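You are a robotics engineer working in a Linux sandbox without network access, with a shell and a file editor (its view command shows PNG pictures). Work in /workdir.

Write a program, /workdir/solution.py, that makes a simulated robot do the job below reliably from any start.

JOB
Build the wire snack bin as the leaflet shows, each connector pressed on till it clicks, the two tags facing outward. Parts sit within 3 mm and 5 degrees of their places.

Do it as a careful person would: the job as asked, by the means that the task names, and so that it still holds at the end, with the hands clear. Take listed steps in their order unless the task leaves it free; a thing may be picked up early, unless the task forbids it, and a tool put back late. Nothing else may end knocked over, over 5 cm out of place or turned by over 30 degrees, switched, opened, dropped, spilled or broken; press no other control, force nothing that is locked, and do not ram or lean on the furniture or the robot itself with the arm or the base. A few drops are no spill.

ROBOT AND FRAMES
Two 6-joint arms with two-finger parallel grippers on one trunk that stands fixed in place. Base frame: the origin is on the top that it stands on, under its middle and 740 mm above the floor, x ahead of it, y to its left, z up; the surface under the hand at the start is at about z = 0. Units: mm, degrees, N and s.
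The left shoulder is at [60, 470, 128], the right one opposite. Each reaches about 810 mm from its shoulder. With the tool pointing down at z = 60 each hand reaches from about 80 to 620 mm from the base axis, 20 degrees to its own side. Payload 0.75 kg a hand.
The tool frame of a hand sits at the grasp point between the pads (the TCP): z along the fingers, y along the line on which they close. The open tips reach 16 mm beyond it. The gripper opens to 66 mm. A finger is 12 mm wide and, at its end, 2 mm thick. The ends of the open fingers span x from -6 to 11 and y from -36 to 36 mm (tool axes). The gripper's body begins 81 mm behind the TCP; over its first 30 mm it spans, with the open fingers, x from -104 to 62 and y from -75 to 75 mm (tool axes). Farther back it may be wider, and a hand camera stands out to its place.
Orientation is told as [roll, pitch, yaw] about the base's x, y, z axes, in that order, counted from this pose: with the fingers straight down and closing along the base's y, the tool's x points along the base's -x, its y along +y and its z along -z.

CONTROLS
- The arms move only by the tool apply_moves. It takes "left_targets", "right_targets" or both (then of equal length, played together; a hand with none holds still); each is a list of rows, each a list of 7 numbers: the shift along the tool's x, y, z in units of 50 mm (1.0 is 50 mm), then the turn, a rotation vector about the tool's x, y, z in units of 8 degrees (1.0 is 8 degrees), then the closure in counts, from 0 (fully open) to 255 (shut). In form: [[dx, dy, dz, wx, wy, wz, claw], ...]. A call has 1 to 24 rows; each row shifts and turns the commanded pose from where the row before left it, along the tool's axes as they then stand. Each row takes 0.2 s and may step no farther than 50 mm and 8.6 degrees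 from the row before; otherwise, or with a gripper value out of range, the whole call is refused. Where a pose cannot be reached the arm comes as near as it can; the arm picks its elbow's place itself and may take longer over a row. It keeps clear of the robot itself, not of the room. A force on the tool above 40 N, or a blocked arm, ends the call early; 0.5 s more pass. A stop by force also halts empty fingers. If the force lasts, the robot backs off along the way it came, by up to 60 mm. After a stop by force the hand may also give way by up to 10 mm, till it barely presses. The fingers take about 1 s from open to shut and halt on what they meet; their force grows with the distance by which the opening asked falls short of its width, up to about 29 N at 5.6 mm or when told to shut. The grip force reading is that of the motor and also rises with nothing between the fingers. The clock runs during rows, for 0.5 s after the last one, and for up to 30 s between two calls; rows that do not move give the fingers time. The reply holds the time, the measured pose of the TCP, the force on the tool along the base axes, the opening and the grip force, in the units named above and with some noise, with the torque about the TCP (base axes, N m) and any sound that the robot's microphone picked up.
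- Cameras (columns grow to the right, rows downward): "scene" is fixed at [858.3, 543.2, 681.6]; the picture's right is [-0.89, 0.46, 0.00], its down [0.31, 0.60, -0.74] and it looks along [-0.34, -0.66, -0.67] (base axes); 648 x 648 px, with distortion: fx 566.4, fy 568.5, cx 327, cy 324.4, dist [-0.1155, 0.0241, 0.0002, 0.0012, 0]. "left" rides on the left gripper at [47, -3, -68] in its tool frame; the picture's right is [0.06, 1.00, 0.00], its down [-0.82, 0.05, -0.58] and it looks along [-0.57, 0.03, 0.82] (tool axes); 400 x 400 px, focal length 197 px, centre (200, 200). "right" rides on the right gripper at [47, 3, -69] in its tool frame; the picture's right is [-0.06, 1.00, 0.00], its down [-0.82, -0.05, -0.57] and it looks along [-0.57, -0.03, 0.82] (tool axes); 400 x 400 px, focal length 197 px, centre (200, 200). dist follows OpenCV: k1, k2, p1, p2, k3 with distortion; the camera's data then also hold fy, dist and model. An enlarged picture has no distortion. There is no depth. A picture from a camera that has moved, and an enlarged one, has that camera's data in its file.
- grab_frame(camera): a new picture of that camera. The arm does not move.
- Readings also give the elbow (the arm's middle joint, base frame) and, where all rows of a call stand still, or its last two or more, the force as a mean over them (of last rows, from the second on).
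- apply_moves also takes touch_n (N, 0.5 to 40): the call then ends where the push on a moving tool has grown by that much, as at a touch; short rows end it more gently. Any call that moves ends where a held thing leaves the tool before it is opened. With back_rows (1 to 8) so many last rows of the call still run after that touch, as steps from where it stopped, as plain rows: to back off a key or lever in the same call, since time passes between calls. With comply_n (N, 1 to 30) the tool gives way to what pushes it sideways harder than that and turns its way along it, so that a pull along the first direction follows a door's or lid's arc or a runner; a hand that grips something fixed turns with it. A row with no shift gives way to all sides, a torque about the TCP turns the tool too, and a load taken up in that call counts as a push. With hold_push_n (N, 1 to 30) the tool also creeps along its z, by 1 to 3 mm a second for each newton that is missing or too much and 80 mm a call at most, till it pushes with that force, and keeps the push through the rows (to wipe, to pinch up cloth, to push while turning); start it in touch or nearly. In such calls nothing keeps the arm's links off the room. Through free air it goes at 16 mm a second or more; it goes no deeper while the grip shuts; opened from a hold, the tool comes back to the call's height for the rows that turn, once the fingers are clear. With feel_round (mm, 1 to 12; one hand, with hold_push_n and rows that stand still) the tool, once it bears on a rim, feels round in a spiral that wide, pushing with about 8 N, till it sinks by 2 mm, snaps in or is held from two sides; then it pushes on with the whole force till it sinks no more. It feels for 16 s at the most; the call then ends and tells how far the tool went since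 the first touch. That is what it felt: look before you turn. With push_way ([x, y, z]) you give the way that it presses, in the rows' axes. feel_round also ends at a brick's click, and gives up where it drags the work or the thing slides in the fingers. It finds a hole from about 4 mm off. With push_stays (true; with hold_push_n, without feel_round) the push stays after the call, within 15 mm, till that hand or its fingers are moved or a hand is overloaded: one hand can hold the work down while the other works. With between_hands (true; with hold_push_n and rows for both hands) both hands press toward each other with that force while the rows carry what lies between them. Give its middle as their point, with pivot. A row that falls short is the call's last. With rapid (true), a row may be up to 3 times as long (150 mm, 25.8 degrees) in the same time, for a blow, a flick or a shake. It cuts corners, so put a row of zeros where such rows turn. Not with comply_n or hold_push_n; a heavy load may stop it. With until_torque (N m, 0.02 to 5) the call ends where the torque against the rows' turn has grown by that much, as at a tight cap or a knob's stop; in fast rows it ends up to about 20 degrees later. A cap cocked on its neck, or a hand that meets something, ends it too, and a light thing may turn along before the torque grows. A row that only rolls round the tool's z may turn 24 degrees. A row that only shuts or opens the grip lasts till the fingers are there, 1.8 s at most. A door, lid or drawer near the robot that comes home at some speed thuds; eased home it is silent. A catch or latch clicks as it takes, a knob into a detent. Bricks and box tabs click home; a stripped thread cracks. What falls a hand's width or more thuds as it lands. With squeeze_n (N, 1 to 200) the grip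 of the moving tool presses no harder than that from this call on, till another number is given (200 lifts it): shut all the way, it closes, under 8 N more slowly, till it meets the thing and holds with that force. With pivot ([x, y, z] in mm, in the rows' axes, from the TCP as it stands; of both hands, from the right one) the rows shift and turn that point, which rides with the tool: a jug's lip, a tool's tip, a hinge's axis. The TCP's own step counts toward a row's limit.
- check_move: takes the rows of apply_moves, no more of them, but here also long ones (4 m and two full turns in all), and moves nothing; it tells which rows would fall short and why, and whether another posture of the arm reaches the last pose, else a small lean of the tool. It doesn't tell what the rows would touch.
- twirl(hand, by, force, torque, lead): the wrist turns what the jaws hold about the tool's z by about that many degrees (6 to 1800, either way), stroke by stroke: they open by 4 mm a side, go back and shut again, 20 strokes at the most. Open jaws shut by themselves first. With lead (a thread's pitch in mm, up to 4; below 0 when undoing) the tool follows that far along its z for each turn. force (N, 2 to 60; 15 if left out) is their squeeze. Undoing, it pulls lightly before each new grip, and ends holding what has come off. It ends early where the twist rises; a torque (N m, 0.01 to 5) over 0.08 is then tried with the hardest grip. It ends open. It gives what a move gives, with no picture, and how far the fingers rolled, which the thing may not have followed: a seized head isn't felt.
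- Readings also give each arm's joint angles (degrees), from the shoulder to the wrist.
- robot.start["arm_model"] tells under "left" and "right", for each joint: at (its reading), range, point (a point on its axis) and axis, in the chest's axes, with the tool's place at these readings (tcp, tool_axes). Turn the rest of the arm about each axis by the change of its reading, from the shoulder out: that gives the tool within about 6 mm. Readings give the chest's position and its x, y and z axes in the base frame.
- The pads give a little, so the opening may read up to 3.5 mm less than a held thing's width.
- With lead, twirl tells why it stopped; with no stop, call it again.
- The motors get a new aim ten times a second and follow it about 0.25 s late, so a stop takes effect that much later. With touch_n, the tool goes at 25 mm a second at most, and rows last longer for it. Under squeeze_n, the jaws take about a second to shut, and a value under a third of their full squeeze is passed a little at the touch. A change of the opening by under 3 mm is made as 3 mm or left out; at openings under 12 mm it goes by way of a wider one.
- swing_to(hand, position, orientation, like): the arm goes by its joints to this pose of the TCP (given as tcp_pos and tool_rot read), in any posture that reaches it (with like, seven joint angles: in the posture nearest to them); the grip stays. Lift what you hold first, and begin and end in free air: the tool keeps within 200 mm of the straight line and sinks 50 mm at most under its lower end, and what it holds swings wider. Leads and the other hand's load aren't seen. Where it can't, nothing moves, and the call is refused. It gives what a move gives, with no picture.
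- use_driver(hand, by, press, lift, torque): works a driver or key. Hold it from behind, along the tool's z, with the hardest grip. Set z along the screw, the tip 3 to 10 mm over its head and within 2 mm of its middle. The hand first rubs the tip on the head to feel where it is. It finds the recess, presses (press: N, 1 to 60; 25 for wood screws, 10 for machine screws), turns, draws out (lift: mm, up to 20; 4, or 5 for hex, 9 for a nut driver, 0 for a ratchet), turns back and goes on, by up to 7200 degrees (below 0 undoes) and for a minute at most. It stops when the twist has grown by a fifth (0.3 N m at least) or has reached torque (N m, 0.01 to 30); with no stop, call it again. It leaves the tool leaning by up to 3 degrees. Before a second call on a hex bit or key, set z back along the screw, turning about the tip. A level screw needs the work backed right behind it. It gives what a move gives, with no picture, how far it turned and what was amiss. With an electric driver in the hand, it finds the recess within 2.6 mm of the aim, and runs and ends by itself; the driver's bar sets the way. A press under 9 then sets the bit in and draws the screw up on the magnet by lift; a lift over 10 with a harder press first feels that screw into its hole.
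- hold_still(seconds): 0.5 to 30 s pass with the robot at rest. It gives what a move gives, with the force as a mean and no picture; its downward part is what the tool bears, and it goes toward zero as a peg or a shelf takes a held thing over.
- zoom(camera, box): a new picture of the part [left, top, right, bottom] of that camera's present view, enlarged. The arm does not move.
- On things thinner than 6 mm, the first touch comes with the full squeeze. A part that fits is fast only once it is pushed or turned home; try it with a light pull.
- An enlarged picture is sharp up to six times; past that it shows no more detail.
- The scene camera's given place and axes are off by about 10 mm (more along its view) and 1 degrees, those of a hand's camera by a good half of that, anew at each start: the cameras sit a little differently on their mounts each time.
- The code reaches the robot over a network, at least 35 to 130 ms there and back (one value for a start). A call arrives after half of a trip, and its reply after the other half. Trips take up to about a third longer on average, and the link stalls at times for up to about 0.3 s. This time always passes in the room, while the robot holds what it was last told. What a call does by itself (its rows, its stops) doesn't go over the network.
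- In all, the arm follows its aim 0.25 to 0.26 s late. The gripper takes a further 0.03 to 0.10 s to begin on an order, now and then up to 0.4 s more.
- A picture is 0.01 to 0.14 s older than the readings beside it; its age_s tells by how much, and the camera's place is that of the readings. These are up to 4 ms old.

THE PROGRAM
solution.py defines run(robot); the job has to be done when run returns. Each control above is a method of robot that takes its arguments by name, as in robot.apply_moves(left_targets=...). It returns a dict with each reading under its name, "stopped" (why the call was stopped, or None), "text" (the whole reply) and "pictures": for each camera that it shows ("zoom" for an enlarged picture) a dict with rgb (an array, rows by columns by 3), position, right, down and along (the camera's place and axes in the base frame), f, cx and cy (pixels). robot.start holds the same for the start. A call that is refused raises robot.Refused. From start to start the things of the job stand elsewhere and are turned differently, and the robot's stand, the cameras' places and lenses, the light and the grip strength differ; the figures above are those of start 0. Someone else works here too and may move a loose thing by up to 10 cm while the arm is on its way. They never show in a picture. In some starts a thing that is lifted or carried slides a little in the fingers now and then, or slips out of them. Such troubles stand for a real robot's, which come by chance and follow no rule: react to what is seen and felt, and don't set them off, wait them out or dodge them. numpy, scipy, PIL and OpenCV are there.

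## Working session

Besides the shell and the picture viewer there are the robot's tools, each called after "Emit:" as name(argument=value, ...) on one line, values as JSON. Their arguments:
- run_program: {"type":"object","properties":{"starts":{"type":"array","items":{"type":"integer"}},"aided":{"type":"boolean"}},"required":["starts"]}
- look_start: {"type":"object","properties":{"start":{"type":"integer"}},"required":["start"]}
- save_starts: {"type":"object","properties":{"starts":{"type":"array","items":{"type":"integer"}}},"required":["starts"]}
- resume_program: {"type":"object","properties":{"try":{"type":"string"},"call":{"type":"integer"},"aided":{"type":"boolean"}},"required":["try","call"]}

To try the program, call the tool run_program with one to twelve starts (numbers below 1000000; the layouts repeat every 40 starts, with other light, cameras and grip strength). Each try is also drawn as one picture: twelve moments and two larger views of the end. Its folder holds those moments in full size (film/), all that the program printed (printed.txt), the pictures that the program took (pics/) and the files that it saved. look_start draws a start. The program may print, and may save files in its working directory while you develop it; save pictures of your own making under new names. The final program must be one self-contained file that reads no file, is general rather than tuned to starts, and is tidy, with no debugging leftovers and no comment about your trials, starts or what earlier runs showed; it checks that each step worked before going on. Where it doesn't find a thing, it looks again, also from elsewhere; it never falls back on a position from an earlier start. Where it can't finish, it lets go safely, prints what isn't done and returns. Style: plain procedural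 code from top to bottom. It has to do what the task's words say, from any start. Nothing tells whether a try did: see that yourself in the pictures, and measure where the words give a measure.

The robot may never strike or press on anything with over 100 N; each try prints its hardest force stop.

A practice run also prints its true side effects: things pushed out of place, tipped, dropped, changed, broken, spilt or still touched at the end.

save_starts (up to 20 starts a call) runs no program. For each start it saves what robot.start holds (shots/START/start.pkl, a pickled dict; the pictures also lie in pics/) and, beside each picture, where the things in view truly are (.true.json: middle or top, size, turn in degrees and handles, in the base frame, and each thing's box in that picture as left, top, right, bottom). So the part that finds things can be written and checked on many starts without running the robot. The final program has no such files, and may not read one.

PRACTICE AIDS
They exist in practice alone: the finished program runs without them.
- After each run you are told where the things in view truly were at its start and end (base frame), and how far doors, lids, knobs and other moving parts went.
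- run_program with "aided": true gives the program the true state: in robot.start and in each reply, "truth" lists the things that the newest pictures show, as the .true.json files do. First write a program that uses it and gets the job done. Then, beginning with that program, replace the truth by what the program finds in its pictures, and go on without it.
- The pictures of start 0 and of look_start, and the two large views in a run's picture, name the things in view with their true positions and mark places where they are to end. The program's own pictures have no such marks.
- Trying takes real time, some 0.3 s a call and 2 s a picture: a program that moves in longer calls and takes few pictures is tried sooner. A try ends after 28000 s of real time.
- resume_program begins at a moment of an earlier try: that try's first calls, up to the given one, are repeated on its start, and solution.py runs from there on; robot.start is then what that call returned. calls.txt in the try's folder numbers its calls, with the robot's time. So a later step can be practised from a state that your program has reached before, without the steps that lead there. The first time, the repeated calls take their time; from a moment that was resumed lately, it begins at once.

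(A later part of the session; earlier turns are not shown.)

```bash
cd /workdir && cat src/f_find.py
```

```text
# ------------------------------------------------------------------ finding the things

BIG = ("floor", "rack", "board", "leaflet")
UP_ON_BIN = 95.0  # a small part above this height hangs or lies on the grids
TAG_STANCES = ([shift(z=z) @ spin(0, side) for z in (5.5, 14.5) for side in (-90, 90)] + [shift(z=30), shift(z=36)]
               + [shift(z=12) @ spin(0, -90 + lean) for lean in (-16, 16)]
               + [shift(z=22) @ spin(1, side) for side in (-90, 90, 180)])
CONNECTOR_STANCES = np.array([shift(z=10), shift(z=19)]
                             + [shift(z=16.5) @ spin(2, a) @ spin(0, 22) for a in range(0, 360, 45)]
                             + [shift(z=19) @ spin(2, a) @ spin(0, 90) for a in range(0, 180, 15)])
CELLS = np.array([shift(22.4 * x, 0, 22.4 * z) for x in (0, -1, 1) for z in (0, -1, 1)])


def outlooks(room, middle, half):
    """Views of a part of the table: first from the scene camera, then from the hands."""
    park_both(room)
    yield look(room, "scene", middle, half)
    for arm in sorted(room.arms.values(), key=lambda arm: length(middle - SHOULDER[arm.side])):
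        options = viewpoints(room, arm, middle, min(half + 100, 350), min(half + 220, 500))
        for q in options[:2] if arm.held is None else ():
            park(room, other_arm(room, arm))
            travel(room, arm, q, FULL_OPENING)
            yield look(room, arm.side, middle, half)


def search(room, view, thing, turns, middle, half, enough, heights=(0,), doubt=RESTING):
    """Tries a big thing at its likeliest places in a view and leaves it at the best; tells whether enough fits."""
    marks = marks_of(room, thing)
    if len(marks) > 300:
        marks = marks[(marks[:, RADIUS] != 1) & ((marks[:, RADIUS] == 0) | (marks[:, 2] > 70) | (marks[:, 2] < 3))]
    stances = [shift(z=z) @ spin(2, turned) for turned in turns for z in heights]
    taken = solids_of([other for other in others(room, thing) if other.base is None and other.kind in BIG])
    best = SimpleNamespace(score=-1, share=0)
    for rank, T in enumerate(sweep(view, marks[::1 + len(marks) // 200], stances, middle, half, 2.5, 24)):
        if rank == 5 and best.share > enough:
            break
        move_thing(room, thing, T)
        shown, share = fit(room, [view], [thing], [doubt], (5, 3, 1.5))[0]
        has_room = gaps(taken, np.r_[T[:2, 3], 10, 0], table=False) > 8
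        score = has_room * shown * share ** 2 * (1 - 0.04 * min(rank, 5))
        if score > best.score:
            best = SimpleNamespace(score=score, share=share * min(shown / 40, 1), pose=thing.pose)
    log("search", thing.kind, view.camera, rank, best.score, best.share, brief(best.pose))
    move_thing(room, thing, best.pose)
    return best.share > enough


def find_big(room, thing, turns, middle, half, enough, doubt=RESTING):
    for view in outlooks(room, middle, max(half) + 60):
        if search(room, view, thing, turns, middle, half, enough, doubt=doubt):
            return view
    raise Setback(f"the {thing.kind} is not to be seen")


def first_free(room, thing, shifts):
    """The thing's pose after the first of the shifts that leaves it sunk neither into the table nor into a board."""
    poses = pose(p=shifts) @ thing.pose
    supports = solids_of(things_of(room, "board") + things_of(room, "rack") + [room.floor])
    supports = [column[supports[0][:, 2, 3] < BOARD_TOP + 4] for column in supports]
    return poses[np.argmax(np.minimum(gaps(supports, moved_balls(poses, thing.shape.balls)).min(axis=1), -0.7))]


def lower_onto(room, thing, eye):
    """One picture leaves the distance open: a thing that is not up on the bin goes along the line of sight till it
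    rests on something."""
    sight = thing.pose[:3, 3] - eye
    if thing.pose[2, 3] < UP_ON_BIN:
        thing.pose = first_free(room, thing, np.outer(np.arange(2, 45, 0.5) - thing.pose[2, 3], sight / sight[2]))


def fit_connector(room, views, connector, doubt):
    """Fits first its rims, then which end has the slots and how they are turned. The end that faces the last
    camera looks the same if it slants the other way, so that is tried too, and so is standing level."""
    first, eye, tried = connector.pose, views[-1].pose[:3, 3], []
    end = min(carry(first, [10 * EZ, -10 * EZ]), key=lambda point: length(point - eye))
    mirrored = pose(turn(math.pi * unit(end - eye)), end) @ pose(p=-end) @ first
    for connector.pose in (first, mirrored, pose(p=end - 10 * EZ)):
        for view in views:
            view.pose = view.taken_at
        lower_onto(room, connector, eye)
        align(room, views[:-1], connector)
        fit(room, views, [connector], [(*doubt, 0.1)], (6, 3, 1.5))
        for T in connector.pose @ spin(0, (0, 180)):
            connector.pose = best_pose(room, views, connector, T @ spin(2, np.arange(-45, 45, 2.0)))
            shown, share = fit(room, views, [connector], [(*doubt, 3)], (1.5, 1))[0]
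            tried.append((shown * (share - 0.7) + 3 * connector.pose[2, 2], shown, share, connector.pose))
    log("   flips", [t[:3] for t in tried])
    _, shown, share, connector.pose = max(tried, key=lambda each: each[0])
    return shown, share


def find_connectors(room, view, middle, half):
    """Adds the loose connectors that a view shows and that are not known yet: round grey things, once the picture
    is rid of wires and slots."""
    width = int(6 * project(view, middle)[1]) | 1
    kernel = cv2.getStructuringElement(cv2.MORPH_ELLIPSE, (width, width))
    rgb = cv2.morphologyEx(view.rgb, cv2.MORPH_CLOSE, kernel)
    plain = SimpleNamespace(**{**vars(view), "logs": np.log(rgb + 12), "maps": {}})
    shade = (rgb / view.white).mean(axis=2)
    grey = (shade > 0.1) & (shade < 0.95) & (np.ptp(rgb / view.white, axis=2) < 0.3 * shade)
    marks = SHAPES["connector"].marks
    rims = marks[(marks[:, FACE_A] != marks[:, FACE_B]).any(axis=1)]
    cores = cv2.erode(grey.astype(np.uint8), kernel, iterations=3)
    for T in sweep(plain, rims, CONNECTOR_STANCES, middle, (half, half), 1.6, 30, cores):
        known = solids_of(others(room, *things_of(room, "board"), *things_of(room, "rack"), *things_of(room, "tag")))
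        if missing(room, "connector") and gaps(known, np.r_[T[:2, 3], 10, 0], table=False) > 8:
            connector = new_thing("connector", T)
            rim = fit(room, [plain], [connector], [(5, 5, 3, 5, 5, 0.1)], (5, 3, 1.5))[0][1]
            if rim > 0.35:
                connector.pose = T
                shown, share = fit_connector(room, [view], connector, (5, 5, 3, 5, 5))
                lower_onto(room, connector, view.pose[:3, 3])
                log("connector?", rim, shown, share, brief(connector.pose))
                if shown > 30 and share > 0.68:
                    room.things.append(connector)


def open_table(view, things):
    """Where the view shows the table with neither the robot nor one of these things in the way."""
    pixels = np.stack(np.meshgrid(*[np.linspace(0, view.size - 1, 80)] * 2), axis=-1)
    rays, solids = rays_through(view, pixels).reshape(-1, 3), solids_of(things, opaque_only=True)
    on_table = (np.abs(spot_at(view, pixels, 0) - WORK_MIDDLE)[..., :2] < WORK_HALF + 70).all(axis=-1)
    free = on_table & np.isinf(free_sight(view.pose[:3, 3], rays, solids, view.robot)).reshape(80, 80)
    return cv2.resize(free.astype(np.float32), view.gray.shape) > 0.99


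def stray_wires(room, view, scale, grid):
    """The view's maps of dark lines, without the wires of other things."""
    maps = line_maps(view, True, scale).astype(np.float32) * open_table(view, [])
    known = np.vstack([moved_wires(thing.pose, thing.shape.wires) for thing in others(room, grid)])
    ways = map_cells(view, (known[:, :3] + known[:, 3:6]) / 2, unit(known[:, 3:6] - known[:, :3]))[0]
    for way, lines in enumerate(maps):
        alike = wire_picture(view, known[(ways - way + 3) % TURNS < 7])
        lines *= cv2.dilate(alike, np.ones((int(5 * scale) | 1,) * 2, np.uint8)) == 0
    return maps


def grid_guesses(room, view, grid, pixel):
    """The likeliest ways in which a fallen grid lies or leans whose middle the view shows near that pixel."""
    marks, guesses = grid.shape.marks[1::3], []
    R = np.vstack([Rotation.from_quat(room.chance.normal(size=(7000, 4))).as_matrix(),
                   about(2, np.arange(0, 90, 2)) @ about(0, 90)])
    poses = pose(R, spot_at(view, pixel, 8 + 56 * (np.abs(R[:, 2, 0]) + np.abs(R[:, 2, 2]))))
    scale = project(view, spot_at(view, pixel, 40))[1]
    maps = np.pad(stray_wires(room, view, scale, grid), ((0, 0), (150, 150), (150, 150)))
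    ways, rows, columns = map_cells(view, carry(poses, marks[:, AT]), marks[:, ALONG] @ np.swapaxes(R, 1, 2))
    cells = np.ravel_multi_index((ways, rows + 150, columns + 150), maps.shape)
    slides = np.round(scale * np.stack(every(*[np.arange(-35, 36, 2.5)] * 2), axis=1)).astype(int)
    scores = np.array([maps.take(cells + right + down * maps.shape[2]).sum(axis=1) for right, down in slides])
    poses[:, :3, 3] = spot_at(view, pixel + slides[scores.argmax(axis=0)], poses[:, 2, 3])
    face_on = np.minimum(np.abs(R[:, :, 1] @ rays_through(view, pixel)), 0.5)  # edge on, any dark line fits
    scores = scores.max(axis=0) * face_on
    for _ in range(6):
        guesses.append(poses[np.argmax(scores)])
        scores[np.min([apart(T, poses)[1] for T in guesses[-1] @ grid.shape.alike], axis=0) < 12] = -np.inf
    return guesses


def place_grid(room, views, grid, guesses):
    """Fits a fallen grid from each of the guesses; the views after the first tell how far away it is."""
    tried, eye = [], views[0].pose[:3, 3]
    for grid.pose in guesses:
        for view in views:
            view.pose = view.taken_at
        for _ in range(2):
            fit(room, views[:1], [grid], [(12, 12, 12, 6, 6, 6)], (4, 2))
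            grid.pose = best_pose(room, views[:1], grid, grid.pose @ CELLS)
        if len(views) > 1:
            sight = np.outer(np.arange(-60, 61, 2), unit(grid.pose[:3, 3] - eye))
            across = unit(np.cross(sight[0], grid.pose[:3, 3] - views[1].pose[:3, 3]))
            slides = sight[:, None] + np.outer((-5, -2.5, 0, 2.5, 5), across)
            grid.pose = best_pose(room, views[1:], grid, pose(p=slides.reshape(-1, 3)) @ grid.pose)
            align(room, views, grid)
        shown, share = fit(room, views, [grid], [LOOSE], (4, 2, 1.2))[0]
        sunk = max(-moved_balls(grid.pose, grid.shape.balls)[:, 2].min() - 10, 0)
        tried.append((shown * (share - 0.6) - sunk, shown, share, grid.pose))
    log("grid?", [(*t[:3], brief(t[3])) for t in sorted(tried, key=lambda t: -t[0])[:3]])
    _, shown, share, grid.pose = max(tried, key=lambda each: each[0])
    return shown > 60 and share > 0.75


def find_grid(room, view):
    """Adds a grid that has slipped into the rack or onto a seat, or lies where the view shows unknown wires."""
    grid = new_thing("grid", np.eye(4))
    match_views(room, [view], room.floor)
    places = [(slot, room.rack, None) for slot in room.rack.pose @ RACK_SLOTS]
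    places += [(room.floor.pose @ seat.place, room.floor, seat) for seat in room.seats if seat.kind == "grid"]
    for grid.pose, base, seat in places:
        if min(apart(grid.pose, each.pose)[0] for each in things_of(room, "grid")) > 20:
            shown, share = fit(room, [view], [grid], [IN_RACK], (3, 1.5))[0]
            if shown > 25 and share > 0.8:
                grid.base, grid.seat = base, seat
                return room.things.append(grid)
    scale = project(view, spot_at(view, view.centre, 0))[1]
    stray = stray_wires(room, view, scale, grid).max(axis=0) > 0.15
    wiry = cv2.GaussianBlur(stray * np.where(open_table(view, room.things), 1.0, 0.4), (0, 0), 25 * scale)
    for _ in range(3):
        _, most, _, pixel = cv2.minMaxLoc(wiry)
        cv2.circle(wiry, pixel, int(60 * scale), 0, -1)
        log("wiry", most, spot_at(view, np.array(pixel), 30))
        if most > 0.05:
            spot = spot_at(view, np.array(pixel), 30)
            close = look(room, view.camera, spot, 140)
            if place_grid(room, [close], grid, grid_guesses(room, close, grid, project(close, spot)[0])):
                return room.things.append(grid)


def body_and_ink(view, word, scale):
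    """Where a picture shows the tag, and how much like lettering it looks there."""
    if (word, "ink") not in view.maps:
        coloured, kernel = (tint(view, word) > 0.5).astype(np.uint8), np.ones((int(3.5 * scale) | 1,) * 2, np.uint8)
        body = cv2.morphologyEx(coloured, cv2.MORPH_CLOSE, kernel, iterations=3)
        shade = view.logs.mean(axis=2)
        strokes = cv2.morphologyEx(shade, cv2.MORPH_CLOSE, kernel) - cv2.morphologyEx(shade, cv2.MORPH_OPEN, kernel)
        ink = cv2.blur(np.clip((strokes - 0.06) / 0.1, 0, 1) * cv2.erode(body, kernel), kernel.shape)
        view.maps[word, "ink"] = body, ink
    return view.maps[word, "ink"]


def tag_scores(room, views, tag, poses):
    """How well the tag's outline and lettering, at each of the poses, agree with the views."""
    boxes = tag.shape.solids + [LETTERING]
    solids = [(poses[:, None] @ np.array([box.pose for box in boxes])).reshape(-1, 4, 4),
              np.tile([box.half for box in boxes], (len(poses), 1)), np.zeros(4 * len(poses), bool)]
    total = np.zeros(len(poses))
    for view in views:
        middle, scale = project(view, np.median(poses[:, :3, 3], axis=0))
        pixels = middle + scale * np.stack(np.meshgrid(*[np.linspace(-39, 39, 32)] * 2), axis=-1)
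        body, ink = body_and_ink(view, tag.word, scale)
        body, ink = sample(body, pixels).ravel() > 0, sample(ink, pixels).ravel()
        eye, rays = view.pose[:3, 3], rays_through(view, pixels.reshape(-1, 2))
        free = np.where(body, np.inf, free_sight(eye, rays, solids_of(others(room, tag), opaque_only=True), view.robot))
        own = depths(solids, eye, rays).reshape(len(poses), 4, -1)
        hit = own[:, :3].min(axis=1) < free
        letters = hit & body & (own[:, 3] < own[:, :3].min(axis=1))
        total += ((hit & body).sum(1) + 1 + letters @ (2 * ink - 0.8)) / ((hit | body).sum(1) + 1)
    return total / len(views)


def slid_along(room, views, tag, T):
    """Where along the wire the views show a tag that hangs near T."""
    poses = T @ pose(p=np.outer(np.arange(-16, 17), EX))
    return poses[np.argmax(tag_scores(room, views, tag, poses))]


def patches(view, word, height):
    """Pixels in the middle of the patches that have the tag's colour and about its size, largest first."""
    _, _, stats, _ = cv2.connectedComponentsWithStats((tint(view, word) > 0.5).astype(np.uint8))
    middles = stats[1:, :2] + stats[1:, 2:4] / 2
    spots = spot_at(view, middles, height)
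    areas = stats[1:, 4] / project(view, spots)[1] ** 2
    fitting = (areas > 200) & (areas < 3200) & (np.abs(spots - WORK_MIDDLE)[:, :2] < WORK_HALF + 40).all(axis=1)
    return middles[fitting][np.argsort(-areas[fitting])]


def match_views(room, views, thing):
    """Brings the views into line with each other on a big thing, if they show it well."""
    known = thing.pose
    shown, share = locate(room, views, thing, (6, 6, 6, 0.5, 0.5, 1.5) if len(views) > 1 else RESTING)
    log("  match", thing.kind, shown, share, thing.pose[:3, 3] - known[:3, 3])
    if shown > 25 and share > 0.45:
        for view in views:
            view.taken_at = view.pose
    else:
        move_thing(room, thing, known)


def place_tag(room, views, tag, pixel):
    """Works out how the tag hangs, stands or lies whose middle the first view shows at that pixel."""
    board = things_of(room, "board")[0]
    hooks = HOOKS[length(carry(board.pose, HOOKS[:, :3, 3]) - spot_at(views[0], pixel, 40)) < 30]
    if len(hooks):
        match_views(room, views, board)
    poses = (spin(2, np.arange(0, 360, 12.0))[:, None] @ np.array(TAG_STANCES)).reshape(-1, 4, 4)
    poses[:, :3, 3] = spot_at(views[0], pixel, poses[:, 2, 3])
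    starts, scores = [(board.pose @ hook, IN_RACK) for hook in hooks], tag_scores(room, views, tag, poses)
    for T in [room.floor.pose @ seat.place for seat in room.seats if seat.word == tag.word]:
        if length(T[:3, 3] - spot_at(views[0], pixel, T[2, 3])) < 30:
            starts.append((slid_along(room, views, tag, T), LOOSE))
    for _ in range(7):
        starts.append((poses[np.argmax(scores)], LOOSE))
        scores[apart(starts[-1][0], poses)[1] < 30] = -1
    tried = []
    for tag.pose, doubt in starts:
        for view in views:
            view.pose = view.taken_at
        fit(room, views, [tag], [doubt], (6, 3, 1.5) if doubt is LOOSE else (3, 1.5))
        if len(views) == 1 and doubt is LOOSE:
            lower_onto(room, tag, views[0].pose[:3, 3])
        tried.append((tag_scores(room, views, tag, tag.pose[None])[0] + 0.05 * (doubt is IN_RACK), tag.pose))
    log("tag?", tag.word, [(s, brief(T)) for s, T in sorted(tried, key=lambda pair: -pair[0])[:3]])
    score, tag.pose = max(tried, key=lambda pair: pair[0])
    return score


def find_tag(room, view, word):
    """Adds the tag, if it is not known and the view shows it."""
    for pixel in patches(view, word, 20)[:3] if all(thing.word != word for thing in room.things) else ():
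        spot, tag = spot_at(view, pixel, 20), new_thing("tag", np.eye(4), word)
        close = look(room, view.camera, spot, 60)
        if place_tag(room, [close], tag, project(close, spot)[0]) > 0.66:
            room.things.append(tag)
            return
```

```bash
cd /workdir && cat src/j_main.py; cat tmp/lib.py
```

```text
# ------------------------------------------------------------------ after a setback


def back_away(room, arm):
    """Takes the hand out of whatever it was doing: upward with a load, else along its fingers."""
    if arm.held is not None and arm.width < EMPTY:
        forget(room, arm.held)
        arm.held = None
    if clearance(room, arm, arm.q, bulk(arm)) < 15:
        relax(room, arm)
        if arm.held is not None:
            glide(room, arm, shift(z=LIFT) @ arm.tool)
        else:
            let_go(room, arm, arm.opening or min(arm.width + 14, FULL_OPENING))


def set_aside(room, arm):
    """Lowers what the hand holds onto a free part of the table till it touches, and lets go."""
    thing, load = arm.held, bulk(arm)
    x, y, tilt = every(range(300, 580, 20), range(-460, 470, 20), (5, 25, 45))
    spots = np.c_[x, y, 0 * x]
    tools = tool_pose(spots, bearing(spots - SHOULDER[arm.side]), tilt)
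    tools[:, 2, 3] = LIFT - (carry(tools, load[:, :3])[..., 2] - load[:, 3]).min(axis=1)
    q = joints_for(arm.side, tools)
    landings = np.c_[carry(tools, arm.grip[:3, 3])[:, :2], 0 * x + 10, 0 * x]
    space = gaps(solids_of(others(room, thing)), landings, 110, False)
    cost = posture_cost(q) + (110 - space) / 15 + np.abs(y) / 400 + room.chance.uniform(0, room.unrest, len(x))
    best = np.argsort(cost)[:min(np.isfinite(cost).sum(), 40)]
    park(room, other_arm(room, arm))
    travel(room, arm, q[best[np.argmin(cost[best] + crowding(clearance(room, arm, q[best], load) / 4))]])
    hand = moved_balls(arm.tool, hand_balls(arm.width))
    way_down = max(LIFT + 15, (hand[:, 2] - hand[:, 3]).min() - 10)  # the part may not hang as it is thought to
    ease_to(room, arm, shift(z=-way_down) @ arm.tool, -EZ, step=4, limit=4)
    let_go(room, arm, min(arm.width + 20, FULL_OPENING))
    glide(room, arm, arm.tool @ shift(z=-BACK_OFF))
    forget(room, thing)


def find_again(room, thing, enough):
    """Looks for a big thing round its last place; gives how far it has moved."""
    known = thing.pose
    try:
        find_big(room, thing, bearing(known[:3, 0]) + np.arange(-60, 61, 2), known[:3, 3], (130, 130), enough)
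    except Setback:
        move_thing(room, thing, known)
        raise
    return sum(apart(known, thing.pose))


def shows(room, views, thing):
    """Whether the views show a loose part where it was."""
    if thing.kind == "tag":
        return tag_scores(room, views, thing, thing.pose[None])[0] > 0.5
    known = thing.pose
    if thing.base is room.rack:
        locate(room, views, room.rack)
        shown, share = fit(room, views, [thing], [IN_RACK], (3, 2, 1.2))[0]
    else:
        shown, share = locate(room, views, thing, AT_REST[thing.kind])
    log("  there?", thing.kind, shown, share, brief(thing.pose))
    if thing.base is None or not fits(thing, shown, share):
        thing.pose = known
    return fits(thing, shown, share)


def is_there(room, thing):
    """What the scene camera does not show gets a second look from close by."""
    middle, half = thing.pose[:3, 3], SPAN[thing.kind]
    return (shows(room, [look(room, "scene", middle, half)], thing)
            or shows(room, views_of(room, go_and_see(room, thing), middle, half), thing))


def look_over(room):
    """Checks the parts on the bin that no connector locks yet, and sets leaning grids upright."""
    locks = [part.pose[:3, 3] for part in room.things if part.clicked]
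    parts = [part for part in room.things if part.seat
             and (part.kind == "tag" or all(length(lock - part.pose[:3, 3]) > 90 for lock in locks))]
    park_both(room)
    check_seated(room, parts, room.arms["left"], 170)
    for part in 3 * parts if all(seat.kind != "grid" for seat in open_seats(room)) else ():
        if part.kind == "grid" and off_seat(room, part, part.seat)[1] > 1.3:
            straighten(room, part)


def take_stock(room):
    """Clears the view, and finds out where everything is now."""
    for arm in sorted(room.arms.values(), key=lambda arm: arm.held is not None):
        back_away(room, arm)
    park_both(room)
    if find_again(room, room.floor, 0.65) > 12 or 1.5 < room.unrest < 2.1:
        room.floor_placed = False
    racked = [thing for thing in room.things if thing.base is room.rack]
    for grid in racked:
        grid.pose = min(room.rack.pose @ RACK_SLOTS, key=lambda slot: apart(slot, grid.pose)[0])
    if racked:
        find_again(room, room.rack, 0.62)
    find_again(room, things_of(room, "board")[0], 0.2)
    for arm in room.arms.values():
        if arm.held is not None and room.unrest > 2:
            set_aside(room, arm)
    look_over(room)
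    for thing in list(room.things):
        if thing.kind in PARTS and thing.seat is None and holder_of(room, thing) is None and not is_there(room, thing):
            forget(room, thing)
    find_parts(room)


# ------------------------------------------------------------------ the job


def place_floor(room):
    """Settles where the bin is built and which side is its front."""
    goal, flip, hold = place_for_floor(room)
    if hold is not None:
        slide_floor(room, goal, hold)
        find_again(room, room.floor, 0.65)
        if np.isinf(building_cost(room, room.floor.pose @ flip, 200.0)):
            raise Setback("the floor has not come to where the hands reach all of the bin")
    room.floor.pose = room.floor.pose @ flip
    room.seats, room.floor_placed = in_order(room, room.floor.pose), True


def open_seats(room):
    parts = [part_on(room, seat) for seat in room.seats]
    return [seat for seat, part in zip(room.seats, parts)
            if part is None or (part.kind == "connector" and not part.clicked)]


def choose_part(room, seat):
    """The part in a hand, else the one that is easiest to pick up; a fallen grid goes before those in the rack."""
    spare = [thing for thing in things_of(room, seat.kind) if thing.word == seat.word and not thing.clicked
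             and (thing.seat is None or thing.kind == "connector")]
    for arm in room.arms.values():
        if any(arm.held is thing for thing in spare):
            return arm.held
        if arm.held is not None:
            set_aside(room, arm)
    if not spare or (seat.kind == "grid" and missing(room, "grid") and room.unrest < 1):
        raise Setback(f"a {seat.kind} is not to be found")
    return min(spare, key=lambda thing: 10 * (thing.base is room.rack)
               + best_hold(room, grasps_for(room, seat.kind), [thing.pose], LIFT, [thing])[0])


def fill(room, seat):
    """A connector that will not click after several presses is taken off and set on anew."""
    part = part_on(room, seat)
    if part is None or part.presses >= 3:
        part = part or choose_part(room, seat)
        part.presses = 0
        bring(room, part, seat)
    if seat.kind == "connector":
        part.presses += 1
        press_home(room, part)


def prepare(room):
    room.things, room.margin = things_of(room, "unseen") or room.things, 45.0
    clear_view(room)
    survey(room)
    checkpoint(room, "surveyed")
    calibrate(room)
    room.margin = 22.0
    find_parts(room)
    room.prepared = True
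    checkpoint(room, "calibrated")


def build(room):
    """Fills the open seats in the leaflet's order; one that gives much trouble is put off within its step."""
    if not room.floor_placed:
        place_floor(room)
    while open_seats(room):
        due = [seat for seat in open_seats(room) if seat.stage == open_seats(room)[0].stage]
        seat = due[-1 if room.unrest > 3.5 else 0]
        fill(room, seat)
        room.unrest, room.failed = 0.0, []
        if all(later.stage > seat.stage for later in open_seats(room)):
            look_over(room)
        checkpoint(room, seat.kind)


def work(room):
    """Goes on after each setback, choosing its grasps more freely, till the bin stands or nothing helps."""
    for attempt in range(40):
        try:
            if not room.prepared:
                prepare(room)
            elif attempt:
                take_stock(room)
            build(room)
            return True
        except Exception as setback:
            log("SETBACK", setback, "" if isinstance(setback, Setback) else _tb.format_exc())
            print(f"Setback: {setback}.")
            room.unrest += 0.6
            checkpoint(room, "setback")
            if room.unrest > 5.5:
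                break
    return False


def finish(room):
    """Leaves the hands empty and clear."""
    for arm in sorted(room.arms.values(), key=lambda arm: arm.held is not None):
        for _ in range(4):
            try:
                back_away(room, arm)
                if arm.held is not None:
                    set_aside(room, arm)
                park(room, arm)
                break
            except Exception as setback:
                log("SETBACK", setback, "" if isinstance(setback, Setback) else _tb.format_exc())
                print(f"Setback: {setback}.")
                room.unrest += 1


def run(robot):
    room = new_room(robot)
    done = work(room)
    finish(room)
    print("The bin is built." if done else "The bin is not finished, or its last check failed.")
    for seat in open_seats(room):
        print(f"Not done: a {seat.kind} of the leaflet's step {seat.stage}.")
import pickle,sys,glob,json,time,os
sys.path.insert(0,'/workdir/tmp'); from mont import mont
for _f in sorted(glob.glob('/workdir/src/*.py')): exec(compile(open(_f).read(),_f,'exec'))
np.set_printoptions(precision=1,suppress=True,linewidth=200)
def brief(T): return np.round(np.r_[T[:3,3],Rotation.from_matrix(T[:3,:3]).as_euler('xyz',degrees=True)],1)
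def _fmt(x):
    if isinstance(x, np.ndarray): return np.round(x, 1).tolist() if x.dtype.kind == 'f' else x.tolist()
    if isinstance(x, (float, np.floating)): return round(float(x), 2)
    if isinstance(x, (list, tuple)): return [_fmt(y) for y in x]
    return x
QUIET=[False]
def log(*a):
    if not QUIET[0]: print(*[_fmt(x) for x in a])
def load_pic(f):
    j=json.load(open(f[:-4]+'.json')); j['rgb']=cv2.imread(f)[:,:,::-1].copy(); return j
def load_run(run):
    L=pickle.load(open(run+'/log.pkl','rb'))
    files=sorted(glob.glob(run+'/pics/*.png'),key=lambda f:int(f.split('/')[-1].split('_')[0]))
    idx=[i for i,l in enumerate(L) if i and l[2]['pictures']]
    return L,dict(zip(idx,files[len(files)-len(idx):]))
def fake_room(start):
    room=SimpleNamespace(robot=None,arms={s:new_arm(start,s) for s in SIDES},clicks=0,things=[],scene_pose=camera_pose(start['pictures']['scene']),white={},chance=np.random.default_rng(0),margin=22,lenses=start['pictures'])
    take_in(room,start); return room
def grep_log(t):
    pass
def draw(room,view,things,k=1,all_marks=False):
    im=cv2.resize(np.clip(view.rgb[:,:,::-1],0,255).astype(np.uint8),None,fx=k,fy=k,interpolation=cv2.INTER_CUBIC)
    solids=solids_of(others(room,*things)+list(things),True)
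    for t in things:
        m=moved_marks(t.pose,marks_of(room,t,things)); m=m[visible(view,m,solids)]
        for a,b in zip(project(view,m[:,AT]-m[:,ALONG])[0],project(view,m[:,AT]+m[:,ALONG])[0]):
            cv2.line(im,tuple((((a+.5)*k-.5)*16).astype(int)),tuple((((b+.5)*k-.5)*16).astype(int)),(0,255,0),1,cv2.LINE_AA,4)
    return im
import warnings; warnings.simplefilter('ignore')
def true_of(t): return ''
def checkpoint(room,name=''): pass
class Replay:
    class Refused(Exception): pass
    def __init__(s,run,at):
        s.L,s.files=load_run(run); s.at=at; s.start=s.L[0][2]
        for l in open(run+'/log.txt'):
            if '  TEXT ' in l: s.L[int(l[1:l.index('|')])][2]['text']=l
        for c in s.start['pictures']: s.start['pictures'][c]['rgb']=np.zeros((648 if c=='scene' else 400,)*2+(3,),np.uint8)
    def __getattr__(s,name):
        def call(**k):
            if s.at+1>=len(s.L) or s.L[s.at+1][0]!=name: raise EOFError(f'{s.at+1}: {name}')
            s.at+=1; r=s.L[s.at][2]
            for c in r['pictures']: r['pictures'][c]['rgb']=cv2.imread(s.files[s.at])[:,:,::-1].copy()
            return r
        return call
def room_at(run,n):
    """The room of the last checkpoint up to call n, with a replaying robot."""
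    run='runs/'+run; f=[f for f in sorted(glob.glob(run+'/room_*.pkl')) if int(f[-8:-4])<=n][-1]
    room=SimpleNamespace(**pickle.load(open(f,'rb'))); room.robot=Replay(run,int(f[-8:-4])); room.lenses=room.robot.start['pictures']; room.grasps={}; room.failed=getattr(room,"failed",[])
    for t in room.things: t.shape=SHAPES[t.kind]
    return room
def views_at(room,first,last):
    """Replays the readings up to these calls and gives their pictures as views."""
    R=room.robot; out=[]
    for i in range(R.at+1,last+1):
        name,k,r=R.L[i]
        if name=='zoom':
            if i>=first: R.at=i-1; out.append(new_view(room,k['camera'],R.zoom()['pictures']['zoom']))
        elif 'left_tcp_pos' in r: take_in(room,r)
    R.at=last; return out
def draw_fit(room,views,things,reach=1.2,size=600):
    ims=[]; S=observe(room,views,things,[marks_of(room,t,things) for t in things],reach)
    for v,view in enumerate(views):
        k=size/view.size; im=cv2.resize(np.clip(view.rgb[:,:,::-1],0,255).astype(np.uint8),(size,size),interpolation=cv2.INTER_CUBIC)
        for s in S:
            if s.view==v:
                px,sc=project(view,carry(things[s.thing].pose,s.points)); err=((s.found-px)*s.across).sum(1); ok=s.counts&(np.abs(err)<np.maximum(.55*sc,.7))
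                for p,o in zip(px,ok): cv2.circle(im,tuple((((p+.5)*k-.5)*16).astype(int)),24,(0,255,0) if o else (0,0,255),-1,cv2.LINE_AA,4)
        ims.append(im)
    return ims
def show(ims,cols=3,size=600):
    os.path.exists('tmp/a.png') and os.remove('tmp/a.png'); mont(ims,cols,size)
```

```bash
cd /workdir && cat src/b_parts.py; head -30 runs/040_start60/log.txt | cut -c1-220
```

```text
# ------------------------------------------------------------------ the things on the table
# A shape has solids (to keep clear of), wires (dark lines: two ends and a radius), marks (points on
# wires and edges that pictures are matched to) and balls (its bulk while it is carried).

AT, ALONG, FACE_A, FACE_B, RADIUS, OUTLINE = slice(0, 3), slice(3, 6), slice(6, 9), slice(9, 12), 12, 13
BOARD_TOP = 9.0
FEET = [(x, y) for x in (-125.0, 0.0, 125.0) for y in (-62.5, 62.5)]
SQUARE_TURNS = np.array([spin(1, a) @ spin(2, b) for a in (0, 90, 180, 270) for b in (0, 180)])


def solid(centre, half, is_round=False, opaque=True, R=np.eye(3)):
    return SimpleNamespace(pose=pose(R, centre), half=np.array(half, float), is_round=is_round, opaque=opaque)


def moved_wires(T, wires):
    return np.hstack([carry(T, wires[:, :3]), carry(T, wires[:, 3:6]), wires[:, 6:]])


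def moved_marks(T, marks):
    turned = (marks[:, 3:12].reshape(-1, 3) @ T[:3, :3].T).reshape(-1, 9)
    return np.hstack([carry(T, marks[:, AT]), turned, marks[:, 12:]])


def wire_marks(wires):
    shares = [(cell + part) / 5 for cell in range(5) for part in (0.27, 0.5, 0.73)]
    return [[*(w[:3] + share * (w[3:6] - w[:3])), *unit(w[3:6] - w[:3]), *[0] * 6, w[6], 0]
            for w in wires for share in shares]


def box_marks(box, spacing, outline=False):
    marks = []
    for axis, a, b in itertools.product(range(3), (-1, 1), (-1, 1)):
        along, first, second = np.roll(np.eye(3), -axis, axis=0)
        count = math.ceil(2 * box.half[axis] / spacing)
        for share in (np.arange(count) + 0.5) * 2 / count - 1:
            point = box.pose[:3, 3] + box.half * (share * along + a * first + b * second)
            marks.append([*point, *along, *(a * first), *(b * second), 0, outline])
    return marks


def connector_marks():
    marks = []
    for angle in np.arange(0, 360, 7.5):
        out, around, _ = about(2, angle).T
        marks.append([*(17.7 * out + 9.7 * EZ), *around, *EZ, *out, 0, 0])
        if 20 < angle % 90 < 70:
            marks.append([*(18 * out - 10 * EZ), *around, *-EZ, *out, 0, 0])
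        marks += [[*(18 * out + z * EZ), *EZ, *about(2, angle - 3.75)[:, 0], *about(2, angle + 3.75)[:, 0], 0, 1]
                  for z in (-7, -3.5, 0, 3.5, 7)]
        if angle % 90 == 0:
            marks += [[*(17.85 * out + y * around + z * EZ), *EZ, *out, *out, 0, 0]
                      for y in (-2.3, 2.3) for z in (-4, -2, 0, 2, 3.5)]
            marks += [[*(18 * out + y * around + 5 * EZ), *around, *out, *out, 0, 0] for y in (-0.8, 0.8)]
            marks += [[*(r * out + y * around - 10 * EZ), *out, *-EZ, *-EZ, 0, 0]
                      for y in (-4.3, 4.3) for r in (7, 10, 13, 16)]
    return marks


def shape(solids, wires=np.zeros((0, 7)), marks=(), balls=(), alike=(np.eye(4),)):
    """`alike` lists the turns that leave the shape as it is."""
    return SimpleNamespace(solids=solids, wires=wires, marks=np.array(wire_marks(wires) + list(marks), float),
                           balls=np.array(balls, float), alike=np.array(alike))


def make_shapes():
    lines = np.linspace(-56, 56, 6)
    grid = np.array([[*ends, 2 if abs(at) > 50 else 1] for at in lines
                     for ends in ((at, 0, -56, at, 0, 56), (-56, 0, at, 56, 0, at))], float)
    fine = np.linspace(-56, 56, 21)
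    grid_balls = [(x, 0, z, 2) for i, x in enumerate(fine) for k, z in enumerate(fine)
                  if i % 20 == 0 or k % 20 == 0 or i % 4 == k % 4 == 0]
    floor = np.vstack([moved_wires(pose(about(0, 90), (x, 0, 2)), grid) for x in (-62.5, 62.5)])
    leaning = pose(about(1, -31), (0, 0, 5.5))
    sheet = np.array(box_marks(solid((-1.5, 0, 148.5), (1.5, 210.5, 149.5)), 16, True), float)
    leaflet = [solid(carry(leaning, (-25, 0, 146)), (25, 211, 152), R=leaning[:3, :3]),
               solid(carry(leaning, (-15, 0, 260)), (27, 224, 52), opaque=False, R=leaning[:3, :3]),
               solid((-135, 0, 55), (60, 211, 55), opaque=False)]
    panels = np.array([(0, y, low, 0, y, low + 130, 0.4) for y in np.linspace(-202, 202, 5) for low in (7, 137)]
                      + [(0, y, z, 0, y + 202, z, 0.4) for y in (-202, 0) for z in (7, 137, 267)], float)
    board = solid((0, 0, BOARD_TOP / 2), (128, 88.5, BOARD_TOP / 2))
    fins = [solid((-98, y, 27.5), (2, 26.5, 18.5)) for y in (-45, 45)]
    fin_marks = [mark for fin in fins for mark in box_marks(fin, 9) if mark[2] > BOARD_TOP + 1]
    rack = solid((0, 0, BOARD_TOP / 2), (139.5, 75, BOARD_TOP / 2))
    tag = [solid((0, 0, 15.5), (22, 5.5, 5.5)), solid((0, -4, -5.5), (22, 1.5, 15.5)), solid((0, 4, 2), (22, 1.5, 8))]
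    tag_balls = [(x, y, z, 1.5) for x in np.linspace(-20.5, 20.5, 7)
                 for y, low in ((-4, -19.5), (4, -4.5)) for z in np.linspace(low, 19.5, 6)]
    rim = [(*about(2, angle)[:2, 0] * 15, z, 3) for angle in range(0, 360, 20) for z in (-7, 0, 7)]
    return {
        "grid": shape([solid(ORIGIN, (58, 2, 58), opaque=False)], grid, balls=grid_balls, alike=SQUARE_TURNS),
        "floor": shape([solid((0, 0, 2), (121, 58, 2), opaque=False)]
                       + [solid((x, y, 10), (18, 18, 10), is_round=True) for x, y in FEET], floor,
                       balls=[(x, y, 19, 18) for x in np.linspace(-125, 125, 11) for y in (-62.5, -21, 21, 62.5)]),
        "connector": shape([solid(ORIGIN, (18, 18, 10), is_round=True)], marks=connector_marks(),
                           balls=rim + [(0, 0, 0, 10)], alike=spin(2, (0, 90, 180, 270))),
        "tag": shape(tag, marks=[mark for box in tag for mark in box_marks(box, 4, True)], balls=tag_balls),
        "rack": shape([rack] + [solid((0, y, 19), (135, 7, 10)) for y in (-56, 56)], marks=box_marks(rack, 25, True)),
        "board": shape([board] + fins, marks=box_marks(board, 16, True) + fin_marks),
        "leaflet": shape(leaflet, moved_wires(leaning, panels), moved_marks(leaning, sheet)),
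        "unseen": shape([solid((480, 30, 65), (260, 540, 65), opaque=False),  # where things may stand at all
                         solid((210, 25, 132), (160, 330, 132), opaque=False)]),
    }


SHAPES = make_shapes()
LETTERING = solid((0, -5.5, -5.5), (18, 0.2, 4))
RACK_SLOTS = np.array([pose(about(2, 90), (37.0 * place, 0, 67)) for place in range(-3, 4)])
HOOKS = np.array([pose(about(2, way), (-98, y, 36)) for y in (-45, 45) for way in (-90, 90)])  # on the board's fins
PARTS = ("grid", "connector", "tag")


def new_seat(stage, kind, place, word=None):
    return SimpleNamespace(stage=stage, kind=kind, place=place, word=word)


# The seats by the leaflet's steps. Their places are in the floor's frame, the front toward -y.
WORDS = ("sweet", "salty")
SEATS = ([new_seat(2, "grid", shift(x, 62.5, 63)) for x in (-62.5, 62.5)]
         + [new_seat(3, "grid", shift(x, 0, 63) @ spin(2, 90)) for x in (0, -125, 125)]
         + [new_seat(4, "grid", shift(x, -62.5, 63)) for x in (-62.5, 62.5)]
         + [new_seat(5, "connector", shift(x, y, 116)) for x, y in FEET]
         + [new_seat(6, "tag", shift(x, -62.5, 111), word) for x, word in zip((-62.5, 62.5), WORDS)])


def new_thing(kind, T, word=None, base=None):
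    """`base` is the thing that it is fitted to and moves with, `word` is what a tag says."""
    return SimpleNamespace(kind=kind, shape=SHAPES[kind], pose=T, word=word, base=base,
                           seat=None, clicked=False, presses=0)


def things_of(room, kind):
    return [thing for thing in room.things if thing.kind == kind]


def missing(room, kind):
    return len(things_of(room, kind)) < sum(seat.kind == kind for seat in SEATS)


def part_on(room, seat):
    return next((thing for thing in room.things if thing.seat is seat), None)


def holder_of(room, thing):
    return next((arm for arm in room.arms.values() if arm.held is thing), None)


def move_thing(room, thing, T):
    change = T @ inverse(thing.pose)
    for part in room.things:
        if part.base is thing:
            part.pose = change @ part.pose
    thing.pose = T


def others(room, *things):
    return [thing for thing in room.things if all(thing is not left_out for left_out in things)]


def forget(room, thing):
    """Notes that a part has to be looked for."""
    log("FORGET", thing.kind, brief(thing.pose))
    room.things = others(room, thing)
    room.lost_at.append(thing.pose[:3, 3] * [1, 1, 0])


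def solids_of(things, opaque_only=False):
    """The robot's post and the things' solids as arrays: poses, half sizes, roundness."""
    listed = [(thing.pose @ s.pose, s.half, s.is_round) for thing in things for s in thing.shape.solids
              if s.opaque or not opaque_only]
    return [np.array(column) for column in zip((shift(z=900), (30, 30, 900), True), *listed)]


def gaps(solids, balls, plenty=60.0, table=True):
    """The gap between each ball and the nearest solid or the table."""
    flat = balls.reshape(-1, 4)
    gap = np.minimum(flat[:, 2] - flat[:, 3], plenty) if table else np.full(len(flat), float(plenty))
    reach = cdist(solids[0][:, :3, 3], flat[:, :3]) - flat[:, 3]
    for T, half, is_round, away in zip(*solids, reach):
        near = np.flatnonzero(away < np.linalg.norm(half) + gap)
        if len(near):
            local = np.abs((flat[near, :3] - T[:3, 3]) @ T[:3, :3])
            if is_round:
                local[:, 0], local[:, 1] = length(local[:, :2]), 0
            beyond = local - half
            distance = length(np.maximum(beyond, 0)) + np.minimum(beyond.max(axis=1), 0)
            gap[near] = np.minimum(gap[near], distance - flat[near, 3])
    return gap.reshape(balls.shape[:-1])
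[2|2|1] travel left 3 spare 3.45 goal [-31.6, -14.3, 102.5, 39.7, 97.5, -96.3] [350.0, 500.0, 290.0, 180.0, 40.0, 112.0]
[6|9|1] travel right 2 spare 3.0 goal [-31.6, -14.3, 102.5, 39.7, 97.5, -96.3] [350.0, -500.0, 290.0, -180.0, 40.0, -112.0]
[9|17|2] search floor scene 5 337.0 1.0 [547.4, 43.3, -29.0, -0.6, 0.6, 65.6]
[10|25|3] search rack scene 5 357.66 0.94 [533.7, -225.8, 0.2, -0.1, 0.4, -8.4]
[11|42|8] search leaflet scene 5 192.8 0.76 [341.2, 15.6, 1.0, 0.9, -0.2, 7.0]
[12|48|9] search board scene 5 9.51 0.33 [624.3, -72.0, 0.1, 0.0, -0.1, -180.0]
[12|48|9] CHECKPOINT surveyed
[12|48|9] travel left 1 spare 15.0 goal [7.3, 1.7, 111.3, 52.8, 64.6, -27.0] [419.9, 278.8, 175.5, -133.6, 13.5, 174.4]
[14|52|10] search floor left 5 288.43 0.96 [558.2, 59.0, 17.3, 0.7, 2.5, 67.6]
[14|52|10] calibration left [0.5] [554.9, 62.2, -0.2, -0.0, -0.1, 65.7]
[14|52|10] travel left 1 spare 15.0 goal [58.1, 23.3, 54.9, -33.6, 78.1, -125.4] [437.6, 67.8, 290.9, -179.0, -40.9, -4.0]
[17|58|10] search floor left 5 263.0 1.0 [557.5, 63.0, -5.7, 1.3, -0.6, 64.1]
[17|58|10] calibration left [2.1, 0.9] [560.1, 62.1, -0.2, -0.0, -0.1, 65.7]
[17|58|10] travel left 2 spare 9.44 goal [43.0, 38.4, 50.8, -1.4, 67.3, 141.9] [511.6, 55.4, 147.4, -163.8, -17.4, -83.9]
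[20|66|10] search floor left 5 253.02 0.99 [559.5, 62.3, -0.3, 0.8, 0.1, 65.7]
[20|66|10] calibration left [2.0, 1.1, 1.4] [561.4, 61.6, -0.2, -0.0, -0.1, 65.7]
[20|66|10] travel left 1 spare 9.26 goal [6.9, 28.8, 55.0, 37.4, 78.2, -165.2] [594.1, 285.5, 244.5, 139.1, -5.9, 12.0]
[23|73|11] search floor left 5 252.0 1.0 [561.7, 61.8, -0.3, -0.3, 0.6, 65.9]
[23|73|11] calibration left [1.1, 1.9, 1.4, 2.6] [560.8, 62.3, -0.2, -0.0, -0.1, 65.7]
[23|73|11] travel left 1 spare 15.0 goal [32.1, -14.7, 115.5, 27.1, 25.5, 145.3] [411.1, 203.4, 268.0, -176.2, -56.8, -50.1]
[26|80|11] search floor left 5 258.0 1.0 [560.5, 62.4, -1.2, 0.3, -0.2, 65.6]
[26|80|11] calibration left [1.4, 1.7, 1.1, 2.9, 1.2] [561.6, 61.1, -0.2, -0.0, -0.1, 65.8]
[26|80|11] travel left 1 spare 15.0 goal [2.1, 43.1, 71.8, 74.5, 75.2, 126.1] [598.3, 264.0, 111.8, 113.2, -30.2, -6.8]
[28|83|11] search floor left 5 218.8 0.94 [561.1, 60.6, -0.6, -0.3, 0.4, 65.9]
[28|83|11] calibration left [1.6, 1.9, 1.3, 2.5, 1.6, 3.2] [561.4, 61.0, -0.2, -0.0, -0.1, 65.8]
[28|83|11] travel left 2 spare 10.95 goal [48.1, 0.0, 110.4, -36.2, 38.0, -38.0] [417.1, 180.3, 175.6, 137.9, -2.3, 72.1]
[31|91|12] search floor left 5 254.0 1.0 [561.2, 60.3, -0.3, -0.1, -0.2, 65.7]
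[31|91|12] calibration left [1.8, 1.5, 1.4, 3.0, 1.4, 3.5, 2.0] [561.3, 60.9, -0.2, -0.0, -0.1, 65.8]
[31|91|12] travel left 2 spare 1.58 goal [27.1, 4.0, 125.0, 116.5, 25.3, 45.9] [450.9, 183.9, 150.6, -171.0, -64.8, -61.9]
[34|97|12] search floor left 5 243.0 1.0 [561.6, 60.9, -0.6, 0.2, -0.1, 65.8]
```

```bash
cd /workdir && ls runs/040_start60/pics | head -12; python3 tmp/v1.py 040_start60 9 12 700; cat tmp/v1.py; grep -h "search board" runs/0*/log.txt | awk '{print $6, $7}' | sort -k2 -n | head -20
```

```text
000_left.json
000_left.png
000_right.json
000_right.png
000_scene.json
000_scene.png
011_zoom.json
011_zoom.png
012_zoom.json
012_zoom.png
013_zoom.json
013_zoom.png
[(9, 'scene'), (10, 'scene'), (11, 'scene'), (12, 'scene')]
exec(open('tmp/lib.py').read())
run=sys.argv[1]; L,files=load_run('runs/'+run)
ims=[cv2.imread(files[i]) for i in files if int(sys.argv[2])<=i<=int(sys.argv[3])]
print([(i,L[i][1].get('camera')) for i in files if int(sys.argv[2])<=i<=int(sys.argv[3])])
show(ims,3,int(sys.argv[4]) if len(sys.argv)>4 else 500)
0.28, [581.7,
0.47, [531.6,
0.48, [471.5,
0.48, [531.6,
0.49, [473.4,
0.49, [479.8,
0.49, [533.4,
0.5, [456.2,
0.5, [481.9,
0.51, [475.2,
0.52, [529.6,
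0.53, [460.9,
0.53, [467.3,
0.54, [522.8,
0.56, [474.8,
0.56, [475.0,
0.56, [476.5,
0.56, [536.4,
0.57, [454.3,
0.57, [474.9,
```

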